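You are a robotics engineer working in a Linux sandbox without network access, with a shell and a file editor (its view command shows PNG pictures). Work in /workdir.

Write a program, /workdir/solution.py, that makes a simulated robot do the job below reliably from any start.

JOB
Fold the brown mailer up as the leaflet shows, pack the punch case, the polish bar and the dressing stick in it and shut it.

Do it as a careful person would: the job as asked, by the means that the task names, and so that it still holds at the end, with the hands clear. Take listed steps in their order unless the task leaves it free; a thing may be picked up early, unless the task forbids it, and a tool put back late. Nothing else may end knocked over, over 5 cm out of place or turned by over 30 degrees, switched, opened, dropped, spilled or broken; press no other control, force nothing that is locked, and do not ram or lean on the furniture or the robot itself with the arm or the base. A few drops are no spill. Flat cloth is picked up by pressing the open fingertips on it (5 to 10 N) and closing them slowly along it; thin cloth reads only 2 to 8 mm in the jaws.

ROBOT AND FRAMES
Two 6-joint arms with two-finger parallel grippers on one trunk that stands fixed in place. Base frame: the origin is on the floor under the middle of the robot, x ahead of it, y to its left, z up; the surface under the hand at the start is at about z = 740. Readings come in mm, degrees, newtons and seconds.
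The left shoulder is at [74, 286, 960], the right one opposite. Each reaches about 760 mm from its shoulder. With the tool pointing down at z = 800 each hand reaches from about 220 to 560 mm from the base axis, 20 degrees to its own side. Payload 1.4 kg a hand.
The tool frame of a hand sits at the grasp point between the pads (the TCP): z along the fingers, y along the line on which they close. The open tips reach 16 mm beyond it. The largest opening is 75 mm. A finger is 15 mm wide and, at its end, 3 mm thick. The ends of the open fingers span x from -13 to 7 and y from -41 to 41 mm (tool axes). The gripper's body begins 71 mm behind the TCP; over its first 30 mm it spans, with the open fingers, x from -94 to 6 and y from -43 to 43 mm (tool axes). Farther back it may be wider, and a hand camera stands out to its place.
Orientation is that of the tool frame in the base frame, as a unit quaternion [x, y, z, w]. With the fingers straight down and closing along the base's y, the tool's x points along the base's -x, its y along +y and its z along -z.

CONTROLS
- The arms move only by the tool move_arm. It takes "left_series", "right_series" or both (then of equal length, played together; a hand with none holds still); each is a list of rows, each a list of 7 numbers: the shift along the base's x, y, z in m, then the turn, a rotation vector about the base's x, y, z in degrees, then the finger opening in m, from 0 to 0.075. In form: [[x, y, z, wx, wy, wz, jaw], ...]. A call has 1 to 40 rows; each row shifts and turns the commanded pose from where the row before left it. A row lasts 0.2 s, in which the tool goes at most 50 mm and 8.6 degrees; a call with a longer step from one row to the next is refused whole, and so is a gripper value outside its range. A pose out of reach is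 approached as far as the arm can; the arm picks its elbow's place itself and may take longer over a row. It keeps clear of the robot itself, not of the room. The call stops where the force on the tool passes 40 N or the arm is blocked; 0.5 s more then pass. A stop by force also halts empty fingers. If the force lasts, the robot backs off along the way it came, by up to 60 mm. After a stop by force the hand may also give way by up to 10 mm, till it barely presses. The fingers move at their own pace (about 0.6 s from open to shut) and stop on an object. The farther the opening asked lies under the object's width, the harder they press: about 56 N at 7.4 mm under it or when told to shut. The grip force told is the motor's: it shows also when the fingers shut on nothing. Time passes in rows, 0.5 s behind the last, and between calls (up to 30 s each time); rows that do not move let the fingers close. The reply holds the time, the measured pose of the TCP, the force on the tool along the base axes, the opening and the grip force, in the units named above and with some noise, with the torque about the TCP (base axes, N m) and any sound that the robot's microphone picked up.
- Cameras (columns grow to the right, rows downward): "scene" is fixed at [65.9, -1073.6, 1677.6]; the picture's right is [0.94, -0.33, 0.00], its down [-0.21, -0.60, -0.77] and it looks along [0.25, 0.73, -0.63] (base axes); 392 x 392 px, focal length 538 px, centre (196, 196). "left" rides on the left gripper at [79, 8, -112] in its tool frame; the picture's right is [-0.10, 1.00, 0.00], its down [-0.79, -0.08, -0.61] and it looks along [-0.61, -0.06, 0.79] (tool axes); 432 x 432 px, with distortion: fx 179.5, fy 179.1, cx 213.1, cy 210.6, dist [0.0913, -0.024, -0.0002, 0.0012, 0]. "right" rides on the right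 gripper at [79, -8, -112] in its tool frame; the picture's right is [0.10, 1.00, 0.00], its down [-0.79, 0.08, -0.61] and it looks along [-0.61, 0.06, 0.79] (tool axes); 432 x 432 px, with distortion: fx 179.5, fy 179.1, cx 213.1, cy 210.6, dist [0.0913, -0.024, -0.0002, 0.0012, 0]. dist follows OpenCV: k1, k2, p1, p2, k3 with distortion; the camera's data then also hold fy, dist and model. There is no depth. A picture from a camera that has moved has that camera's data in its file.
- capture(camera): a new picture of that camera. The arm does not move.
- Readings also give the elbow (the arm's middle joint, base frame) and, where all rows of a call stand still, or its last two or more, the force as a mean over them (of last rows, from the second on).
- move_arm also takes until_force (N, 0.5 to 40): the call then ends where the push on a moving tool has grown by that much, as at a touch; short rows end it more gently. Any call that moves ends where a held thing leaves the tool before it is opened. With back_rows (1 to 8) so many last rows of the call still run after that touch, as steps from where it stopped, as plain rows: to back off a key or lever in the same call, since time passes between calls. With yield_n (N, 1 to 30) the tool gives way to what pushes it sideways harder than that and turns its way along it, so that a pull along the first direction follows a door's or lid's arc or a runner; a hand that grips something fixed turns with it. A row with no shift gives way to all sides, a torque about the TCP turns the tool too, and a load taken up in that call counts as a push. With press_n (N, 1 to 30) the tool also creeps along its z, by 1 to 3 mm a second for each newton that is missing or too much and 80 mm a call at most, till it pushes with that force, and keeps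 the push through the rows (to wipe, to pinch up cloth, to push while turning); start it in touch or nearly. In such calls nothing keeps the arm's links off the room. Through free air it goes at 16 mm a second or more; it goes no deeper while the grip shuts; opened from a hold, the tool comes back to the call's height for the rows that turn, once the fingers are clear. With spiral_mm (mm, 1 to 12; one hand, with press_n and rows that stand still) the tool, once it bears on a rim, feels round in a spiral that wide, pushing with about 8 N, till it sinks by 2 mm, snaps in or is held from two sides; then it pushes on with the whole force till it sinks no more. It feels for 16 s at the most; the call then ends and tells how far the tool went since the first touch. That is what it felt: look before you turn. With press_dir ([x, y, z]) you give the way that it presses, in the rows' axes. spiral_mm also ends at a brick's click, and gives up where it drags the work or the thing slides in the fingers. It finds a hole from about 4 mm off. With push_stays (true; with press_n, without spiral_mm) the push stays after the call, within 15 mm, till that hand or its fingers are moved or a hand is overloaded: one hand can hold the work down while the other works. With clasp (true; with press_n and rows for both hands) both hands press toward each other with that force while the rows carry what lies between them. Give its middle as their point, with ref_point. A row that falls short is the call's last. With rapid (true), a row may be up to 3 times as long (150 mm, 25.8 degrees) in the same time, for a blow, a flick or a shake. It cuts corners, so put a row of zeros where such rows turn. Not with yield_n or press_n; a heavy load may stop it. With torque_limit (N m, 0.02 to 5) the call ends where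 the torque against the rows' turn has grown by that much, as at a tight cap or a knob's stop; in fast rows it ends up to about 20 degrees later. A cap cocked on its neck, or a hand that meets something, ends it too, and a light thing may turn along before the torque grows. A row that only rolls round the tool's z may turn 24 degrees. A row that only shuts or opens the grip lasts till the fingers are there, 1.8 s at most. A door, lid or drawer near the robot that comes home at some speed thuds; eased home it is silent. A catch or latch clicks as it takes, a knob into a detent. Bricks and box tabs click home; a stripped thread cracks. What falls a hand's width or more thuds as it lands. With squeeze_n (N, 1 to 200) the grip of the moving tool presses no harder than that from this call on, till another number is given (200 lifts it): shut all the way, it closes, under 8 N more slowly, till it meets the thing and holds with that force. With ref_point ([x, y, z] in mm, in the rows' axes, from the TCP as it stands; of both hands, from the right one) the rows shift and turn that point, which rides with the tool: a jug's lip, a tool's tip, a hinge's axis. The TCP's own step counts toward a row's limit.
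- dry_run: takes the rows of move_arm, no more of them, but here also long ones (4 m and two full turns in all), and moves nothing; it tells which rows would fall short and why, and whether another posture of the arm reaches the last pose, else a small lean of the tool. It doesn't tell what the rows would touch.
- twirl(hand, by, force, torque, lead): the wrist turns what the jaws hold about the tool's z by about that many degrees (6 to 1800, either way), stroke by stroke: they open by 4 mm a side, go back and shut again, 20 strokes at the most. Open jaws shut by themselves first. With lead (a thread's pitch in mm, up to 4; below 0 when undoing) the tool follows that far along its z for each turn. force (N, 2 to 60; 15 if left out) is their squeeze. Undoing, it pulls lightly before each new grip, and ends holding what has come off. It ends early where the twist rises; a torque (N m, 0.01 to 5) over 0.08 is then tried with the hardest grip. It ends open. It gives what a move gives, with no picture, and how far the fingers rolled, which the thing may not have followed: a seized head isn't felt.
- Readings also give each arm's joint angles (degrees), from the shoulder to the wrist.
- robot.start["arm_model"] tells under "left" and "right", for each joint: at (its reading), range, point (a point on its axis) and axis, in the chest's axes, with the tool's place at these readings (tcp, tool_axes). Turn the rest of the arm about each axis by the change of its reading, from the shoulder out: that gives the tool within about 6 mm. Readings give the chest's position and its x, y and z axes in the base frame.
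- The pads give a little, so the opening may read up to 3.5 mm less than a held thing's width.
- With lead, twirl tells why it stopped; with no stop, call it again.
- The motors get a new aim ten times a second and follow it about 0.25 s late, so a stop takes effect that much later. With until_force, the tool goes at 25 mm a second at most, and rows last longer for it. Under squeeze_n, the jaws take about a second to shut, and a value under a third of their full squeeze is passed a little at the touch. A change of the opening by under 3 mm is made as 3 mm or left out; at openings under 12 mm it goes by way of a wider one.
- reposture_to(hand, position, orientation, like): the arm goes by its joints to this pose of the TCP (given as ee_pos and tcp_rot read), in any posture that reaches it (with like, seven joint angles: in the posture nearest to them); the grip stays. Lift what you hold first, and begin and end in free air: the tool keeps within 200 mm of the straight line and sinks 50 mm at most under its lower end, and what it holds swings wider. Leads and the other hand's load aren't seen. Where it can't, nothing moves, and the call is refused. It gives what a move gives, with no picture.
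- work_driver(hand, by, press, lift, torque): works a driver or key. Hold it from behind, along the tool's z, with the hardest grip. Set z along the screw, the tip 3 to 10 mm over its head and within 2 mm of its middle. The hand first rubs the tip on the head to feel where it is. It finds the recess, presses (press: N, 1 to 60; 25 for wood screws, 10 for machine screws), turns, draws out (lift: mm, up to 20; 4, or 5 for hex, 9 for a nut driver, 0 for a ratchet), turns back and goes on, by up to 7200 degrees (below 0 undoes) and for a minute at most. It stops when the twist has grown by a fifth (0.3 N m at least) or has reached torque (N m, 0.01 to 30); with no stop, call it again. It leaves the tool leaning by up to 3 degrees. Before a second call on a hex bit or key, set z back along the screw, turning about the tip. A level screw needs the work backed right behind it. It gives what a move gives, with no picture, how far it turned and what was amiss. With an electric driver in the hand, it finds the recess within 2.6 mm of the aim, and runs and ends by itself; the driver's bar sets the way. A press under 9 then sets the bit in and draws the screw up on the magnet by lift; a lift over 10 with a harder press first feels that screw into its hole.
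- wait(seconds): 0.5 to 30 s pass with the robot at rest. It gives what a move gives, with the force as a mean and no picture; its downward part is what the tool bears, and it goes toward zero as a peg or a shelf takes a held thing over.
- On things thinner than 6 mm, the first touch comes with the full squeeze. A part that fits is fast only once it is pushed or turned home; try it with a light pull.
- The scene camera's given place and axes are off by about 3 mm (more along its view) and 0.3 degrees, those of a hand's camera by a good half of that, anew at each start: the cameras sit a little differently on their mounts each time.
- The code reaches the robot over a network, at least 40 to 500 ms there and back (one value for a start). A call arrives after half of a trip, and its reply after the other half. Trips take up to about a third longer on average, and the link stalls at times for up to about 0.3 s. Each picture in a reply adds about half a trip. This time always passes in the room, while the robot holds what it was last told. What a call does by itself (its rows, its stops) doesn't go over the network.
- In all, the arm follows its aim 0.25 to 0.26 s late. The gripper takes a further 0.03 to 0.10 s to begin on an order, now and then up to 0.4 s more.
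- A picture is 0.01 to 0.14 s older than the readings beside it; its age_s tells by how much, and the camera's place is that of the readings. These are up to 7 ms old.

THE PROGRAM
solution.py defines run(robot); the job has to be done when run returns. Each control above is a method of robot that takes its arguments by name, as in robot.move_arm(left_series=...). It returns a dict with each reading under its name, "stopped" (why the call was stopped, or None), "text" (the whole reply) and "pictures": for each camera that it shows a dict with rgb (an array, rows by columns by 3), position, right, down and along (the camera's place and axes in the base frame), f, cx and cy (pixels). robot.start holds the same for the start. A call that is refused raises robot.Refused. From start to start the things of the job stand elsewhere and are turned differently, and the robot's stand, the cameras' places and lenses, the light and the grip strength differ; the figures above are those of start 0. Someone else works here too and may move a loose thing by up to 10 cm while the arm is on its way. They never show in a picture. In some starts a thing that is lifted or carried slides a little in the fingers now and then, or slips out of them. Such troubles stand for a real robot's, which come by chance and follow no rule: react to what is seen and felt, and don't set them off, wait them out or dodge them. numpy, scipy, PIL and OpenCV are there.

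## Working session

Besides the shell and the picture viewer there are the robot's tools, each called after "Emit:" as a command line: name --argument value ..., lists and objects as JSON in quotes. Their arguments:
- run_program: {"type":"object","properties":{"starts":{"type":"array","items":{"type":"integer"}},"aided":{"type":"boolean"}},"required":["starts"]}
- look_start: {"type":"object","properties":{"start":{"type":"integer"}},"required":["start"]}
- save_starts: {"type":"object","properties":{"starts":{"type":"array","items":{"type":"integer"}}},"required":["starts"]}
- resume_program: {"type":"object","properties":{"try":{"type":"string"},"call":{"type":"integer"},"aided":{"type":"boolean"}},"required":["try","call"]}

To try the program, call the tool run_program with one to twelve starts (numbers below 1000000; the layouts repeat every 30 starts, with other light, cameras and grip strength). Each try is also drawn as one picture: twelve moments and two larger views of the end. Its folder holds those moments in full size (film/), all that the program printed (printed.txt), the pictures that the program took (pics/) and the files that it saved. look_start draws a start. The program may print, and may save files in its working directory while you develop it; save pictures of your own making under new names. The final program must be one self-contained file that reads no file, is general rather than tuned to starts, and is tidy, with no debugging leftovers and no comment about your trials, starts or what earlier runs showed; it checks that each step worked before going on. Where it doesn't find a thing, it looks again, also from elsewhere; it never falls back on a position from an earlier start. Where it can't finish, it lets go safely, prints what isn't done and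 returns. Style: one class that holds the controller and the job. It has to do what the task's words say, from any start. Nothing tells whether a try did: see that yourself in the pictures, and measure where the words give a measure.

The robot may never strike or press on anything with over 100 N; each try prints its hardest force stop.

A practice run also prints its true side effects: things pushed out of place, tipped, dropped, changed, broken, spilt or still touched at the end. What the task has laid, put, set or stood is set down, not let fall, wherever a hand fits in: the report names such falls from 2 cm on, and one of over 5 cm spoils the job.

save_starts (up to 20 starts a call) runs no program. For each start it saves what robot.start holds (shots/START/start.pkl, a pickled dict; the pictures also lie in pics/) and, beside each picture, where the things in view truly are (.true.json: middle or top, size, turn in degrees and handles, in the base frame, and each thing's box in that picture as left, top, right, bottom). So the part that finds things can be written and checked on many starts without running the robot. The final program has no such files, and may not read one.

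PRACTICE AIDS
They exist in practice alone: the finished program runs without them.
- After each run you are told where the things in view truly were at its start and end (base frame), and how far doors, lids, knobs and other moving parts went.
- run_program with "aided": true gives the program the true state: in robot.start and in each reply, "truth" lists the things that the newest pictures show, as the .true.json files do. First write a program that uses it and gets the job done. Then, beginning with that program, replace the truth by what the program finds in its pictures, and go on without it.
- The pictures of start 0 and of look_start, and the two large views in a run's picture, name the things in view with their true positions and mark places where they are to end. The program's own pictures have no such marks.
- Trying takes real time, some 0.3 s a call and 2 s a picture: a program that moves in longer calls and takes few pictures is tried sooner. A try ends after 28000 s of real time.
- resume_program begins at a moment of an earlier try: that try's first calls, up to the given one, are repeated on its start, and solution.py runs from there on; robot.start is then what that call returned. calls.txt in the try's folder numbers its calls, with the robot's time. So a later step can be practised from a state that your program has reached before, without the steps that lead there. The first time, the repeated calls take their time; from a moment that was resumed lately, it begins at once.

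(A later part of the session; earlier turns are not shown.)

```bash
cd /workdir && cat src/c_arm.py src/d_eye.py
```

```text
class Packer:
    """Drives the two arms, keeps track of the mailer and the packs, and does the job."""

    def __init__(self, robot):
        self.robot, self.reading = robot, robot.start
        self.error = {side: np.zeros(len(ARM_ERROR)) for side in SIDES}
        self.aim, self.sent, self.trend, self.trim = {}, {}, {}, {}
        for side in SIDES:
            self.take_over(side)
        self.clicks, self.busy = 0, 1
        self.place, self.angles = np.array([340.0, 0.0, 0.0]), dict(FLAT)
        self.packs, self.packed, self.clicked, self.locked = {}, [], [], []
        self.lead, self.stations, self.floor = -1, {}, None
        self.tries = Counter()

    # ---------------------------------------------------------------------------------- controller

    def read_tool(self, side):
        return (np.array(self.reading[HAND[side] + "_ee_pos"]),
                Rotation.from_quat(self.reading[HAND[side] + "_tcp_rot"]).as_matrix())

    def opening(self, side):
        return self.reading[HAND[side] + "_gripper_width"]

    def joints(self, side):
        return joints_for(side, *self.read_tool(side)) - BACKLASH * self.trend[side]

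    def links(self, side):
        return self.joints(side) + sag(side, self.joints(side))

    def pose(self, side):
        return Pose(*true_tool(side, self.links(side), self.error[side]))

    def joints_to(self, side, pose):
        """What the joints read when the hand is truly at this pose."""
        error, foot = self.error[side], arm_foot(side)
        back = rot(-error[9:12])
        q = joints_for(side, foot + back @ (pose.tcp - error[6:9] - foot), back @ pose.axes) - error[:6]
        return q - sag(side, q)

    def take_over(self, side):
        """Goes on from where the hand is measured to be, as the robot does after a stop."""
        jaw = self.aim[side].jaw if side in self.aim else self.opening(side)
        self.trend[side], self.trim[side] = np.zeros(6), np.zeros(6)
        self.aim[side], self.sent[side] = self.pose(side)._replace(jaw=jaw), self.read_tool(side)

    def row_to(self, side, pose):
        """The next row.  It leads the soft joints by what friction and the load hold them back."""
        q = self.joints_to(side, pose)
        self.trend[side] = np.clip(self.trend[side] + 10 * (q - self.joints_to(side, self.aim[side])), -1, 1)
        points, axes, tcp, _ = arm_chain(side, q)
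        torque = np.cross(axes, (tcp - points) / 1000) @ pose.load[:3] + axes @ pose.load[3:]
        lead = STICTION * self.trend[side] + self.trim[side] + torque / STIFFNESS
        tcp, axes = tool_at(side, np.clip(q + lead, JOINT_LOW, JOINT_HIGH))
        shift, turn = tcp - self.sent[side][0], rot_vector(axes @ self.sent[side][1].T)
        self.aim[side], self.sent[side] = pose, (tcp, axes)
        return np.r_[shift / 1000, turn, np.clip(pose.jaw, 0, 75) / 1000]

    def play(self, steps, squeeze=None):
        """Runs each hand through its poses, one to a row.  Raises when the arm meets something hard."""
        options = {} if squeeze is None else {"squeeze_n": squeeze}
        done, count = 0, max(map(len, steps.values()))
        while done < count:
            series, marks = {side: [] for side in steps}, []
            while done < count and len(marks) < 32:
                rows = {side: self.row_to(side, poses[min(done, len(poses) - 1)]) for side, poses in steps.items()}
                parts = 1 + int(max(max(norm(row[:3]) / 0.048, norm(row[3:6]) / 8.4) for row in rows.values()))
                done += 1
                marks += [done] * parts
                for side, row in rows.items():
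                    series[side] += [[*(row[:6] / parts), row[6]]] * parts
            self.reading = self.robot.move_arm(
                **{HAND[side] + "_series": rows for side, rows in series.items()}, **options)
            text, stopped = self.reading["text"], self.reading["stopped"]
            self.clicks += "click" in text
            if stopped or "out of reach" in text:
                for side in SIDES:
                    if side in steps or f"({HAND[side]} hand)" in text:
                        self.take_over(side)
                row = re.search(r"stopped in row (\d+).*left the tool", text)
                if stopped and not row:
                    raise RuntimeError(f"the arm was stopped: {stopped}")
                if row:
                    done = marks[min(int(row[1]), len(marks)) - 1]

    def move(self, side, *path, other=(), speed=35, rows=None, hold=0, squeeze=None):
        """Moves a hand (and the other one with it) in straight lines, at speed mm a row or in rows rows each."""
        steps, self.busy = {}, side
        for hand, poses in ((side, path), (-side, other)):
            start = self.aim[hand]
            for end in poses:
                shift, turn = end.tcp - start.tcp, rot_vector(end.axes @ start.axes.T)
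                load, jaw = end.load - start.load, start.jaw if end.jaw is None else end.jaw
                count = rows or int(np.ceil(max(1, norm(shift) / speed, norm(turn) / 7 + norm(load[:3]) / 5)))
                steps.setdefault(hand, []).extend(
                    Pose(start.tcp + u * shift, rot(u * turn) @ start.axes, jaw, start.load + u * load)
                    for u in np.linspace(0, 1, count + 1)[1:])
                start = steps[hand][-1]
        self.play({hand: poses + poses[-1:] * hold for hand, poses in steps.items()}, squeeze)

    def travel(self, side, *path, other=(), hold=0):
        """Moves through free air, joint by joint."""
        steps = {}
        for hand, poses in ((side, path), (-side, other)):
            start = self.aim[hand]
            for end in poses:
                self.trim[hand] = np.zeros(6)
                q0, q1 = joints_for(hand, *start[:2]), joints_for(hand, *end[:2])
                count = 1 + int(max(abs(q1 - q0).max() / 7, norm(end.tcp - start.tcp) / 35))
                jaw = start.jaw if end.jaw is None else end.jaw
                steps.setdefault(hand, []).extend(
                    Pose(*tool_at(hand, q), jaw) for q in np.linspace(q0, q1, count + 1)[1:])
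                start = steps[hand][-1]
        self.play({hand: poses + poses[-1:] * hold for hand, poses in steps.items()})

    def settle(self, side):
        """Corrects, in free air, what the hand is still off its aim."""
        for _ in range(4):
            if norm(self.pose(side).tcp - self.aim[side].tcp) < 1.1:
                return
            miss = self.joints_to(side, self.aim[side]) - self.joints(side)
            trend = np.where(abs(miss) > 0.08, np.sign(miss), self.trend[side])
            self.trim[side] += 0.9 * miss + (0.1 - STICTION) * (trend - self.trend[side])
            self.trend[side] = trend
            self.move(side, self.aim[side], hold=1)

    def grip(self, side, jaw, squeeze=200, hold=3):
        self.move(side, self.aim[side]._replace(jaw=jaw), hold=hold, squeeze=squeeze)

    # -------------------------------------------------------------------------------------- seeing

    def shoot(self, side):
        picture = self.robot.capture(camera=HAND[side])["pictures"][HAND[side]]
        tcp, axes = self.read_tool(side)
        return Shot(side, self.links(side), picture, axes.T @ (picture["position"] - tcp),
                    axes.T @ np.column_stack([picture["right"], picture["down"], picture["along"]]))

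    def view(self, shot):
        return make_view(shot.picture, *true_camera(shot, self.error[shot.side]))

    def lookout(self, side):
        """Where a hand waits, with the mailer in its camera's view."""
        return posture(side, *SURVEY[0])

    def withdraw(self):
        """Both hands to their lookouts.  One that ends far off was commanded elsewhere than was thought."""
        self.travel(1, self.lookout(1), other=[self.lookout(-1)], hold=1)
        for side in SIDES:
            if norm(self.read_tool(side)[0] - self.sent[side][0]) > 14:
                self.sent[side] = tool_at(side, self.joints(side) + STICTION * self.trend[side])
                self.travel(side, self.lookout(side), hold=1)

    def survey(self):
        shots = []
        for spec in SURVEY:
            self.travel(1, posture(1, *spec, 75), other=[posture(-1, *spec, 75)], hold=2)
            shots += [self.shoot(side) for side in SIDES]
        self.withdraw()
        return shots

    def calibrate(self, shots):
        """Finds the flat blank and the arms' errors.  Tells whether the pictures agree on them."""
        self.place = max((search_place([self.view(shot)], (340, 0, 0), FLAT, 200, 50) for shot in shots[:2]),
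                         key=lambda found: found[1])[0]
        for reach in (60, 0):
            sightings = []
            for shot in shots:
                view = self.view(shot)
                taken = search_place([view], self.place, FLAT, reach, 12)[0] if reach else self.place
                view, information, agreeing = fit_camera(view, taken)
                if agreeing > 40:
                    sightings.append((shot, view, information, taken))
            if len(sightings) < len(shots) / 2:
                return False
            self.error, self.place, misses = fit_arms(sightings, self.error, self.place)
        return np.sum(misses < 6) > 0.7 * len(shots)

    def look(self):
        """Brings the mailer's place and crease angles up to date."""
        views = [self.view(self.shoot(side)) for side in SIDES]
        self.place, self.angles = fit_mailer(views, self.place, self.angles, dict.fromkeys(CREASES, 5))

    def side_of(self, name):
        return 1 if self.packs[name][1] > self.place[1] else -1

    def leaning_toward(self, side, point):
        """How the hand is turned to work at a point of the table: along the arm, and away from the mailer."""
        out = point - arm_foot(side)[:2]
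        aside = np.interp(side * (point[1] - self.place[1]), (180, 280), (35, 0)) * bool(self.locked)
        return rz(bearing(*out)) @ ry(-np.interp(norm(out), (170, 300, 500, 625), (-20, 0, 15, 42))) @ rx(-side * aside)

    def look_for(self, name):
        """Finds a pack from above its last known place, or else from farther off."""
        side = self.side_of(name)
        point = self.packs[name][:2] + 35 * unit(self.packs[name][:2] - arm_foot(side)[:2])
        poses = [(side, drawn_back(hand_pose((*point, TABLE), self.leaning_toward(side, point), 75), 130))]
        poses += [(hand, posture(hand, *spec, 75)) for hand in (side, -side) for spec in SEARCH]
        for hand, pose in poses:
            self.travel(hand, pose, other=[self.lookout(-hand)], hold=2)
            score, place = find_pack(self.view(self.shoot(hand)), name, self.floor)
            if score > 0.7:
                self.packs[name] = np.array(place)
                return
        raise RuntimeError(f"the {name} is not to be seen")

    def sees_inside(self, side, name, level):
        """Whether this pack's colour shows inside the box."""
        view, (turn, origin) = self.view(self.shoot(side)), mailer_frame(self.place)
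        grid = np.stack(np.meshgrid(np.arange(-54, 55, 3), np.arange(-84, 85, 3), [level + PACKS[name][2]]), -1)
        return 9 * sample(paint(view, name), project(view, grid[:, :, 0] @ turn.T + origin)).sum() > 300
```

```bash
cd /workdir && cat src/e_fold.py
```

```text
    # ---------------------------------------------------------------------------- holds on the card

    def at(self, point, turn=EYE, jaw=None, spot=TIP, force=ZERO, moment=ZERO):
        """Like hand_pose, in the mailer frame."""
        frame, origin = mailer_frame(self.place)
        return hand_pose(origin + frame @ point, frame @ turn, jaw, spot, frame @ force, frame @ moment)

    def tip(self, side):
        """Where a hand's fingertips are in the mailer frame."""
        (frame, origin), pose = mailer_frame(self.place), self.pose(side)
        return (pose.tcp + pose.axes @ TIP - origin) @ frame

    def on_panel(self, name, angles, point, depth=HALF):
        """Where a point of the flat blank is at these crease angles, and its panel's axes (mailer frame)."""
        turn, shift = panel_frames(ZERO, {**self.angles, **angles})[name]
        return turn @ (*point, depth) + shift - TABLE * UP, turn

    def face_grip(self, side, name, angles, point, azimuth, jaw=None, force=ZERO, through=None, moment=ZERO):
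        """The jaws on both faces of a panel, the hand lying in its plane toward azimuth."""
        tip, turn = self.on_panel(name, angles, point)
        z, y = -rz(azimuth)[:, 0], -side * UP
        lever = ZERO if through is None else through - tip
        axes = turn @ np.column_stack([np.cross(y, z), y, z])
        return self.at(tip, axes @ DOWN, jaw, TIP, force, moment + np.cross(lever, force) / 1000)

    def poke(self, name, angles, point, turn, force=0.0, down=0.0):
        """The shut fingertips against a panel's outer face, pushing to fold it."""
        tip, axes = self.on_panel(name, angles, point, 0)
        inward, tool = axes[:, 2], turn @ DOWN
        tip = tip - inward * (8 * abs(tool[:, 0] @ inward) + 3 * abs(tool[:, 1] @ inward))
        return self.at(tip, turn, 0, TIP, force * (inward - down * UP))

    def hold_down(self, side, point, turn, force, way=UP, spot=CORNER):
        """Sets the shut fingertips down along way and keeps them pressing.  Returns the way back."""
        def above(distance, press=0):
            return self.at(point + distance * way, turn, 0, spot, -press * UP)

        clear = min(115, 190 - 1.7 * point[2])
        self.travel(side, above(clear))
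        self.move(side, above(8), speed=20)
        self.settle(side)
        self.move(side, above(0), above(0, force), speed=4, hold=1)
        return above(0), above(clear)

    def hold_bottom(self, side, force):
        """Holds the mailer by its bottom, reaching in under the standing lid."""
        turn = ry(-23) @ rx(-4 * side)
        return self.hold_down(side, np.array([-12, 37 * side, 2]), turn, force, turn[:, 2])

    def pinch(self, side, hinge, azimuth, length, top, tilt=0, inset=3, press=16, squeeze=10):
        """Tips up a flat panel between one fingertip on its crease and one at its edge.

        Returns the pose as a function of height, lean and opening, and whether the panel came along.
        """
        jaw = min(75, length - inset + 6.5)
        spot = ({1: 7, 0: -1, -1: -9}[np.sign(tilt)], -side * jaw / 2, 16)
        point = np.array([*hinge, 0]) - inset * rz(azimuth)[:, 0]

        def pose(height, lean, opening=None, far=0, near=0):
            back = tilt + max(0, tilt) * max(0, lean - 10) / 25
            turn = rz(azimuth) @ ry(lean) @ rx(side * back) @ rz(90 * side)
            across = turn[:, 1] * side * (jaw + 1)
            return self.at(point + height * UP, turn, opening, spot, -(far + near) * UP,
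                           np.cross(across, -near * UP) / 1000)

        self.move(side, pose(30, -2.6, jaw))
        self.move(side, pose(8, -2.6), speed=15)
        self.settle(side)
        self.move(side, pose(0, -2.6), pose(0, -2.6, None, press, 1), speed=4, hold=1)
        self.move(side, *[pose(0, lean, jaw - 25, press) for lean in sweep(-2.6, 1, 0.26)],
                  *[pose(0, lean, None, press, -1) for lean in (2, 4, 7)], rows=1, squeeze=squeeze)
        self.move(side, *[pose(0, lean, None, press - 2, -2) for lean in sweep(7, top, 5)])
        return pose, self.opening(side) > jaw - 17

    # ------------------------------------------------------------------------------------- folding

    def slide_to(self, goal):
        """Slides the flat blank to a place with a fingertip on each side wall."""
        start, press = self.place.copy(), 7

        def pose(side, place, height=2, down=0.0, pull=ZERO):
            near = min(start[0] - side * 210 * sin(start[2]), goal[0] - side * 210 * sin(goal[2]))
            frame, origin = mailer_frame(place)
            return hand_pose(origin + frame @ (np.clip(270 - near, -15, 45), 210 * side, height),
                             rx(-8 * side) @ rz(-45 * side), 0, TIP, pull - down * UP)

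        def both(*stages, **options):
            self.move(1, *[pose(1, *stage) for stage in stages],
                      other=[pose(-1, *stage) for stage in stages], **options)

        def lag(side):
            here = self.pose(side)
            return (pose(side, goal).tcp + pose(side, goal).axes @ TIP - here.tcp - here.axes @ TIP) * (1, 1, 0)

        self.travel(1, pose(1, start, 110), other=[pose(-1, start, 110)])
        both((start, 14))
        both((start,), (start, 2, press), rows=3)
        pulls = {side: 0.55 * press * unit(lag(side)) * min(1, norm(lag(side)) / 6) for side in SIDES}
        ways = [0, *sweep(0, 1, 10 / max(norm(lag(side)) for side in SIDES))]
        for _ in range(4):
            paths = {side: [pose(side, start + way * (goal - start), 2, press, pulls[side]) for way in ways]
                     for side in SIDES}
            self.move(1, *paths[1], other=paths[-1], rows=1, hold=2)
            if max(norm(lag(side)) for side in SIDES) < 3:
                break
            pulls, ways = {side: pulls[side] + 0.13 * lag(side) for side in SIDES}, [1]
        both((goal, 2, press / 2), (goal,), (goal, 14), rows=2)
        both((goal, 110))
        self.place = np.array(goal, float)

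    def carry_to(self, goal):
        """Takes the blank to a place by its standing front wall."""
        side = self.lead

        def pose(wall, jaw=None, out=0):
            return self.face_grip(-side, "front", {"front": wall}, (-104 - out, 40 * side), 180, jaw)

        self.travel(side, pose(self.angles["front"], 50, 75))
        self.move(side, pose(self.angles["front"]), speed=20)
        self.grip(side, 0, hold=4)
        if self.opening(side) > 1:
            self.place = np.array(goal, float)
            self.move(side, pose(88), speed=12, hold=1)
            self.settle(side)
            self.angles["front"] = 84
        self.grip(side, 30, hold=2)
        self.move(side, pose(88, None, 75))

    def crease_front(self):
        """Tips the front wall up far enough for a fingertip to get behind its edge."""
        side = self.lead
        self.travel(side, self.at((-97, 68 * side, 110), rz(90 * side), 75))
        pose, _ = self.pinch(side, (-59, 68 * side), 0, 72.5, 38)
        self.move(side, pose(3, 38, 75), hold=2, squeeze=200)
        self.move(side, pose(15, 27), pose(26, 5), pose(100, 0))
        self.angles["front"] = 13

    def raise_front(self):
        """Hooks the front wall up and presses it far over, so that it springs back to upright."""
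        side, start, top = self.lead, self.angles["front"], 156

        def pose(angle, radius, depth=0.0, jaw=28.0, inward=0.0, onward=0.0, down=0.0, clear=0.0):
            out, over = -ry(angle)[:, 0], ry(angle)[:, 2]
            point = np.array([-59, 68 * side, HALF]) + radius * out - (HALF + clear) * over
            return self.at(point, rz(90 * side), jaw, (-1, side * jaw / 2, 16 - depth),
                           onward * over - inward * out - down * UP)

        def hook(angle, radius=72.5, share=1.0, clear=0.0):
            return pose(angle, radius, np.interp(angle, (60, 85), (9, 14)), np.interp(angle, (60, 85), (75, 28)),
                        share * np.interp(angle, (40, 80), (4, 0)), share * wall_moment(angle) / 0.0725, 0, clear)

        start = min(start, 80)
        before = hook(start, 80, 0, 8 * sin(start))
        self.travel(side, lifted(before, 90), other=[self.at((20, -110 * side, 130), rx(25 * side), 0)])
        self.move(side, lifted(before, 12))
        release = self.hold_down(-side, np.array([28, 5 * side, 2]), rx(38 * side), 20)
        self.settle(side)
        self.move(side, before, speed=5)
        self.move(side, pose(start, 72.5, 9, before.jaw, 4 * (start < 60)), speed=4, hold=1)
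        self.move(side, *[hook(angle) for angle in sweep(start, 85, 5)])
        self.move(side, *[pose(angle, 59, onward=wall_moment(angle) / 0.059) for angle in sweep(85, 135, 6)])
        self.move(side, pose(137, 59, onward=1, down=7), rows=3)
        self.move(-side, *release)
        self.move(side, pose(146, 59, onward=1, down=13), pose(top, 59, onward=1, down=21), rows=4, hold=2)
        self.move(side, *[pose(angle, 59, down=(angle - 83) / 10) for angle in (top, 148, 140, 132, 125)])
        self.move(side, *[pose(angle, 59) for angle in (110, 95, 85)], pose(85, 130), speed=30)
        self.angles.update({"front": 83, ("front ear", 1): -8, ("front ear", -1): -8})

    def raise_back(self):
        """One hand tips the back wall up, the other takes it by an ear and turns it far over."""
        side, top = self.lead, 153
        start = self.angles["back"] if self.angles["back"] > 40 else 58
        ear = ("back ear", -side)

        def hold(angle, jaw=None, out=0, moment=0.0, down=0.0):
            bend = np.interp(angle, (58, 80, 105, 135, 145, 155), (5, 0, 0, -9, -19, -42))
            couple = moment / 0.118
            through = np.array([59 * (down - couple) / (down + couple + 1e-9), -95 * side, 0])
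            return self.face_grip(-side, ear, {"back": angle, ear: bend}, (112 + 0.44 * out, -side * (131 + 0.9 * out)),
                                  -63 * side, jaw, -(couple + down) * UP, through)

        def turning(angle):
            binding = np.interp(angle, (137, 143, 155), (0, 0.25, 0.5))
            return hold(angle, None, 0, wall_moment(angle) + binding, np.interp(angle, (135, 145), (2, 5)))

        pinched = None
        if self.angles["back"] <= 40:
            self.travel(side, self.at((-20, 117 * side, 140), EYE, 75), self.at((90, 117 * side, 90), rz(-90 * side)))
            pinched, held = self.pinch(side, (59, 117 * side), 180, 69.5, start + 1, -3, 6, 17, 16)
            if not held:
                self.move(side, pinched(3, start, 75), hold=2, squeeze=200)
                self.move(side, pinched(30, 0), pinched(100, 0))
                return
            self.angles["back"] = start
        self.travel(-side, hold(start, 36, 32))
        self.move(-side, hold(start), speed=20)
        self.grip(-side, 0)
        held = self.opening(-side) > 1
        if pinched:
            self.move(side, pinched(3, start, 75), other=[turning(start)], hold=2)
            self.move(side, pinched(25, start - 5), self.at((20, 215 * side, 130), rx(-25 * side) @ rz(-90 * side), 0))
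        if held:
            self.move(-side, *map(turning, [*sweep(start, 135, 5), *sweep(135, top, 1.5)]), hold=2)
            self.move(-side, *[hold(angle, down=np.interp(angle, (85, 148), (0, 4)))
                               for angle in (top, *sweep(top, 86, 10))], hold=1)
            self.angles["back"] = 83
        self.grip(-side, 36, hold=2)
        self.move(-side, hold(86 if held else start, None, 32))

    def fold_ears(self, side):
        """Pushes the ears of one side far in, so that they come to rest square to their walls."""
        release = self.hold_bottom(-side, 15)
        for wall in ("back", "front"):
            if self.angles[wall + " ear", side] < EAR_IN:
                self.fold_ear(side, wall)
        self.travel(side, self.lookout(side))
        self.move(-side, *release)

    def fold_ear(self, side, wall):
        name, end, top = (wall + " ear", side), 1 if wall == "back" else -1, 153
        start, standing = self.angles[name] - 40, min(self.angles[wall], 84)
        stages, *leans = np.array(EAR_LEANS[wall]).T

        def pose(angle, height, force=0.0):
            back, out, yaw = (np.interp(angle, stages, lean) for lean in leans)
            return self.poke(name, {wall: standing, name: angle}, (end * (59 + height), 142 * side),
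                             ry(-back) @ rx(-side * out) @ rz(side * yaw), force, 0.6 * (angle > 55))

        def push(angle):
            return 0.032 * (0.4 * max(angle, 0) + 8) * (angle > -5)

        self.travel(side, drawn_back(pose(start, 24), 100))
        self.move(side, pose(start, 24), speed=20)
        self.move(side, *[pose(angle, np.interp(angle, (55, top), (24, 13)), push(angle))
                          for angle in [*sweep(start, 130, 6), *sweep(130, top, 4)]], hold=2)
        self.move(side, *[pose(angle, np.interp(angle, (95, top), (9, 13)), push(top) * (angle - 85) / (top - 85))
                          for angle in sweep(top, 95, 7.5)], pose(72, 10), drawn_back(pose(72, 10), 100))
        self.angles[name] = 85

    def ear_grip(self, side, wall, angle, jaw=None, down=0):
        end = 1 if wall == "back" else -1
        point = np.array([59 * end, 96 * side, HALF]) + ry(-end * (angle - 78)) @ (-25 * end, 0, 47)
        turn = ry(-29 - end * (4 + 0.6 * (angle - 78)))
        return self.at(point, turn, jaw, TIP, -down * UP, np.array([0, -0.015 * end * down, 0]))

    def hold_upright(self, side, wall):
        """Takes a wall by its ear and stands it up, so that its ears fit into the side walls.  Returns the way back."""
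        start, end = (87, 87) if self.locked else (self.angles[wall], 94)
        self.travel(side, drawn_back(self.ear_grip(side, wall, start, 40), 60))
        self.move(side, self.ear_grip(side, wall, start), speed=20)
        self.grip(side, 0, 12, 4)
        self.move(side, self.ear_grip(side, wall, end, None, 4), rows=6, hold=1)
        self.grip(side, 0, hold=1)
        self.angles[wall] = 86
        opened = self.aim[side]._replace(jaw=40)
        return *[opened] * 5, drawn_back(opened, 60)

    def on_side(self, side, outer, top, inner, radius):
        """A point on the face of the inner wall that lay on the table, and that face's inward normal."""
        angles = {("outer", side): outer, ("top", side): top, ("inner", side): inner}
        point, axes = self.on_panel(("inner", side), angles, (8, (178.2 + radius) * side), 0)
        return point, axes[:, 2]

    def inner_finger(self, side, point, tilt, jaw, force=ZERO, lean=33):
        turn = rz(side * 15 * min(1, tilt / 30) * (lean - 10) / 23) @ ry(-lean) @ rx(-side * tilt)
        return self.at(point, turn, jaw, (4 * (lean > 12), -side * jaw / 2, 16), force)

    def astride(self, side, top, inner, radius):
        """One finger behind the standing outer wall, the other on the inner wall."""
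        point, inward = self.on_side(side, 88, top, inner, radius)
        wide = 101 - side * point[1]
        high = np.clip(point[2] - 35, 0, np.sqrt(max(75 ** 2 - wide ** 2, 0)))
        push = 2 * (inward[2] - side * inward[1])
        return self.inner_finger(side, point, bearing(wide, high), np.hypot(wide, high), push * UP)

    def lift_side(self, side):
        """Gets the fingertips under a side wall's edge, raises it and opens the jaws over its top."""
        def pose(stage, radius, lean=33, clear=4, jaw=0):
            point, inward = self.on_side(side, *stage, radius)
            return self.inner_finger(side, point - clear * inward, 50, jaw, inward, lean)

        stages = [(3, 2, 18), (15, 5, 20), (30, 7, 22), (45, 8, 22), (65, 8, 22), (80, 8, 22)]
        self.move(side, self.inner_finger(side, (8, 262 * side, 7), 50, 0, lean=10), speed=20)
        self.move(side, self.inner_finger(side, (8, 238 * side, 6), 50, 0, lean=10), speed=8)
        self.move(side, *map(pose, stages, np.linspace(55, 44, 6), np.linspace(10, 33, 6)), speed=12)
        self.angles.update({("outer", side): 88, ("top", side): 30, ("inner", side): 30})
        self.move(side, pose(stages[-1], 44, clear=2, jaw=75), hold=2)
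        self.move(side, *[self.astride(side, *stage) for stage in ((30, 25, 44), (55, 28, 46), (75, 30, 48), (90, 35, 51))],
                  rows=3, squeeze=200)

    def push_side(self, side):
        """Raises a side wall that was rolled before and has sprung open."""
        def pose(outer):
            tilt = min(115 - outer, 72)
            point = self.on_panel(("outer", side), {("outer", side): outer}, (8, 153 * side), 0)[0]
            return self.inner_finger(side, point + 75 * rx(-side * tilt) @ (0, -side, 0), tilt, 75)

        start = self.angles["outer", side] - 14
        self.move(side, drawn_back(pose(start), 50))
        self.move(side, *map(pose, [start, *sweep(start, 88, 10)]), speed=12, squeeze=200)

    def roll_side(self, side):
        """Raises a side wall, rolls its inner half in over the ears and presses the tabs home."""
        sprung = self.angles["outer", side] > 30 and self.angles["top", side] + self.angles["inner", side] > 70
        if self.angles["outer", side] + self.angles["top", side] + self.angles["inner", side] < 11:
            self.crease_side(side)
        self.travel(side, self.inner_finger(side, (8, 270 * side, 60 + 60 * sprung), 50, 75 * sprung, lean=10))
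        release, clicks = self.hold_upright(-side, "back"), self.clicks
        (self.push_side if sprung else self.lift_side)(side)
        self.angles.update({("outer", side): 89, ("top", side): 82, ("inner", side): 98})
        closing = [(95, 48, 54), (95, 60, 56), (95, 72, 58), (92, 84, 58), (90, 90, 58)]
        self.move(side, *[self.astride(side, *stage) for stage in closing], rows=3)
        for jaw in (9.7, 9.2, 10.2):
            self.grip(side, 0)
            if self.opening(side) > 5:
                self.press_tabs(side, jaw)
            if self.clicks > clicks:
                self.clicked.append(side)
                self.grip(side, 30, hold=2)
                break
        else:
            opening = [(90, 90, 58), (60, 100, 50), (55, 70, 46), (45, 50, 44)]
            self.move(side, *[self.astride(side, *stage) for stage in opening], rows=3, squeeze=200)
            self.grip(side, 75, hold=1)
            self.angles.update({("outer", side): 48, ("top", side): 48, ("inner", side): 59})
        self.move(side, drawn_back(self.aim[side], 100), speed=20)
        self.move(-side, *release)

    def crease_side(self, side):
        """Tips the inner half of a side wall up far enough for the fingertips to get under it."""
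        self.travel(side, self.at((-42, 215 * side, 120), ry(-8), 75))
        for _ in range(3):
            pose, held = self.pinch(side, (-42, 178.2 * side), -90 * side, 71.1, 39, 8, 3, 18, 12)
            self.move(side, pose(3, 38, 75), hold=2, squeeze=200)
            self.move(side, pose(16, 27), pose(50, 0))
            if held:
                self.angles["inner", side] = 13
                return
        raise RuntimeError("the side wall slips out of the pinch")

    def press_tabs(self, side, jaw):
        """With the jaws loosely astride the double wall, bears on its top with the palm."""
        def pose(height, palm=0):
            turn = ry(-34)
            moment = np.cross(turn @ DOWN @ (7, 0, -87), -palm * UP) / 1000
            return self.at((10, 95 * side, height), turn, None, TIP, -palm * UP, moment)

        self.move(side, pose(17)._replace(jaw=14), hold=2)
        self.move(side, pose(13, 3)._replace(jaw=jaw), rows=3, hold=1)
        for palm in (10, 16, 21, 25):
            self.move(side, pose(max(7, self.tip(side)[2] - 4), palm), rows=3, hold=1)
            if self.reading[HAND[side] + "_force"][2] > 28:
                break
        self.move(side, pose(12, 2), rows=3)

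    # ------------------------------------------------------------------------------------ shutting

    def tuck_grip(self, side, bend=0.0, jaw=None, out=0, moment=0.0):
        point = np.array([287 + out * cos(55), side * (62 + out * sin(55))])
        return self.face_grip(side, "tuck", {"tuck": bend}, point, 55 * side, jaw, moment=np.array([0, -moment, 0]))

    def take_tuck(self, side):
        bend = self.angles["tuck"]
        self.travel(side, self.tuck_grip(side, bend, 40, 70))
        self.move(side, self.tuck_grip(side, bend, None, 15))
        self.settle(side)
        self.move(side, self.tuck_grip(side, bend), speed=10)
        self.grip(side, 0, hold=4)
        if self.opening(side) < 1:
            raise RuntimeError("the tuck flap is not in the jaws")

    def leave_tuck(self, side):
        self.grip(side, 30, hold=2)
        self.move(side, self.tuck_grip(side, self.angles["tuck"], None, 70))

    def fold_wing(self, side):
        """Pushes a wing of the lid far in while the other hand holds the lid by its tuck flap."""
        name, top = ("wing", side), 160
        start = self.angles[name] - 16

        def pose(angle, force=0.0):
            back = np.interp(angle, (-15, 30, 90, 162), (-8, 3, 18, 42))
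            return self.poke(name, {name: angle}, (198, 137.3 * side), ry(-back) @ rx(-45 * side) @ rz(65 * side), force)

        def push(angle):
            return 0.05 * (0.4 * max(angle, 0) + 8) * (angle > -5)

        self.take_tuck(-side)
        self.travel(side, drawn_back(pose(start), 60))
        self.move(side, pose(start), speed=20)
        self.move(side, *[pose(angle, push(angle)) for angle in [*sweep(start, 130, 8), *sweep(130, top, 3)]], hold=2)
        self.move(side, *[pose(angle, push(top) * max(0, angle - 88) / (top - 88)) for angle in sweep(top, 75, 12.5)],
                  drawn_back(pose(75), 60))
        self.angles[name] = 95
        self.leave_tuck(-side)

    def hold_wall(self, side):
        """Holds the box by the top of a side wall, clear of the lid's way."""
        return self.hold_down(side, np.array([-10, 96 * side, 77]), rx(-45 * side), 12, unit(np.array([0, 0.6 * side, 1])), TIP)

    def bend_tuck(self):
        side = -1
        release = self.hold_wall(-side)
        self.take_tuck(side)
        self.move(side, *[self.tuck_grip(side, bend, moment=0.22 * min(1, bend / 14))
                          for bend in sweep(self.angles["tuck"], 80, 9)], hold=1)
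        self.move(side, *[self.tuck_grip(side, bend, moment=tuck_moment(bend)) for bend in (70, 55, 42)])
        self.angles["tuck"] = 41
        self.leave_tuck(side)
        self.move(-side, *release)

    def shut_lid(self):
        """Takes lid and tuck flap in the fork of the jaws, leads the flap in and presses the lid down."""
        side, on_lid, on_tuck = -1, 42, 48
        hinge = np.array([59, -25, HALF]) + 72.7 * ry(-self.angles["back"])[:, 0]

        def way(angle):
            return np.array([-sin(angle), 0, cos(angle)])

        def touches(lid, tuck):
            fold = hinge + 115 * way(lid)
            return (fold - on_lid * way(lid) + HALF * way(lid - 90),
                    fold + on_tuck * way(lid + tuck) + HALF * way(lid + tuck - 90))

        def by_tuck(lid, tuck, lean, clear=0):
            across = 1000 * tuck_moment(tuck) / on_tuck
            along = (1000 * lid_moment(lid) - across * (on_tuck + 115 * cos(tuck))) / (115 * sin(tuck))
            point = touches(lid, tuck)[1] + (clear + 0.1 * max(0, 20 - lid)) * way(lid + tuck - 90)
            return self.at(point, ry(-lean) @ rx(max(0, 20 - 0.7 * lid)) @ rz(90), 75, (-1, 37.5, 16),
                           across * way(lid + tuck + 90) + along * way(lid + tuck))

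        def by_both(lid, tuck, narrower):
            back, front = touches(lid, tuck)
            middle, span = (back + front) / 2, back - front
            out = unit(middle - hinge)
            force = np.cross(out, (0, 1, 0)) * 1000 * lid_moment(lid) / norm(middle - hinge) - 4 * out
            return self.at(middle, ry(-bearing(span[0], span[2])) @ rz(90), norm(span) - narrower, TIP, force)

        def by_lid(lid, lean, force, jaw=75, clear=0):
            return self.at(touches(lid, 90)[0] + clear * way(lid - 90), ry(-lean) @ rz(90), jaw,
                           (-1, -jaw / 2, 16), force * way(lid + 90))

        release = self.hold_wall(-side)
        self.travel(side, self.at((-20, -140, 260), ry(-20) @ rx(25) @ rz(50), 75), by_tuck(0, 40, 18, 30))
        self.move(side, by_tuck(0, 40, 18, 2), speed=10)
        self.move(side, by_tuck(7, 50, 15), by_tuck(14, 59, 10), by_tuck(26, 64, 2), by_tuck(33, 74, -4), rows=3)
        self.angles.update(lid=40, tuck=100)
        self.move(side, by_both(36, 85, 0), by_both(40, 100, 2), by_both(44, 114, 6), rows=3, hold=2, squeeze=10)
        self.angles.update(lid=60, tuck=110)
        self.move(side, by_both(52, 114, 6), by_both(58, 114, 6), by_both(63, 114, 6), rows=3)
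        self.move(side, by_lid(66, 20, 3, 58), by_lid(72, 4, 4, 60), rows=3, squeeze=200)
        self.angles.update(lid=90, tuck=90)
        self.move(side, by_lid(80, -2, 5, 60), by_lid(88, -6, 7, 60), by_lid(90, -6, 12, 60), rows=3, hold=2)
        self.move(side, by_lid(90, -6, 0, 60), by_lid(90, -6, 0, 60, 70), rows=3)
        self.move(-side, *release)
```

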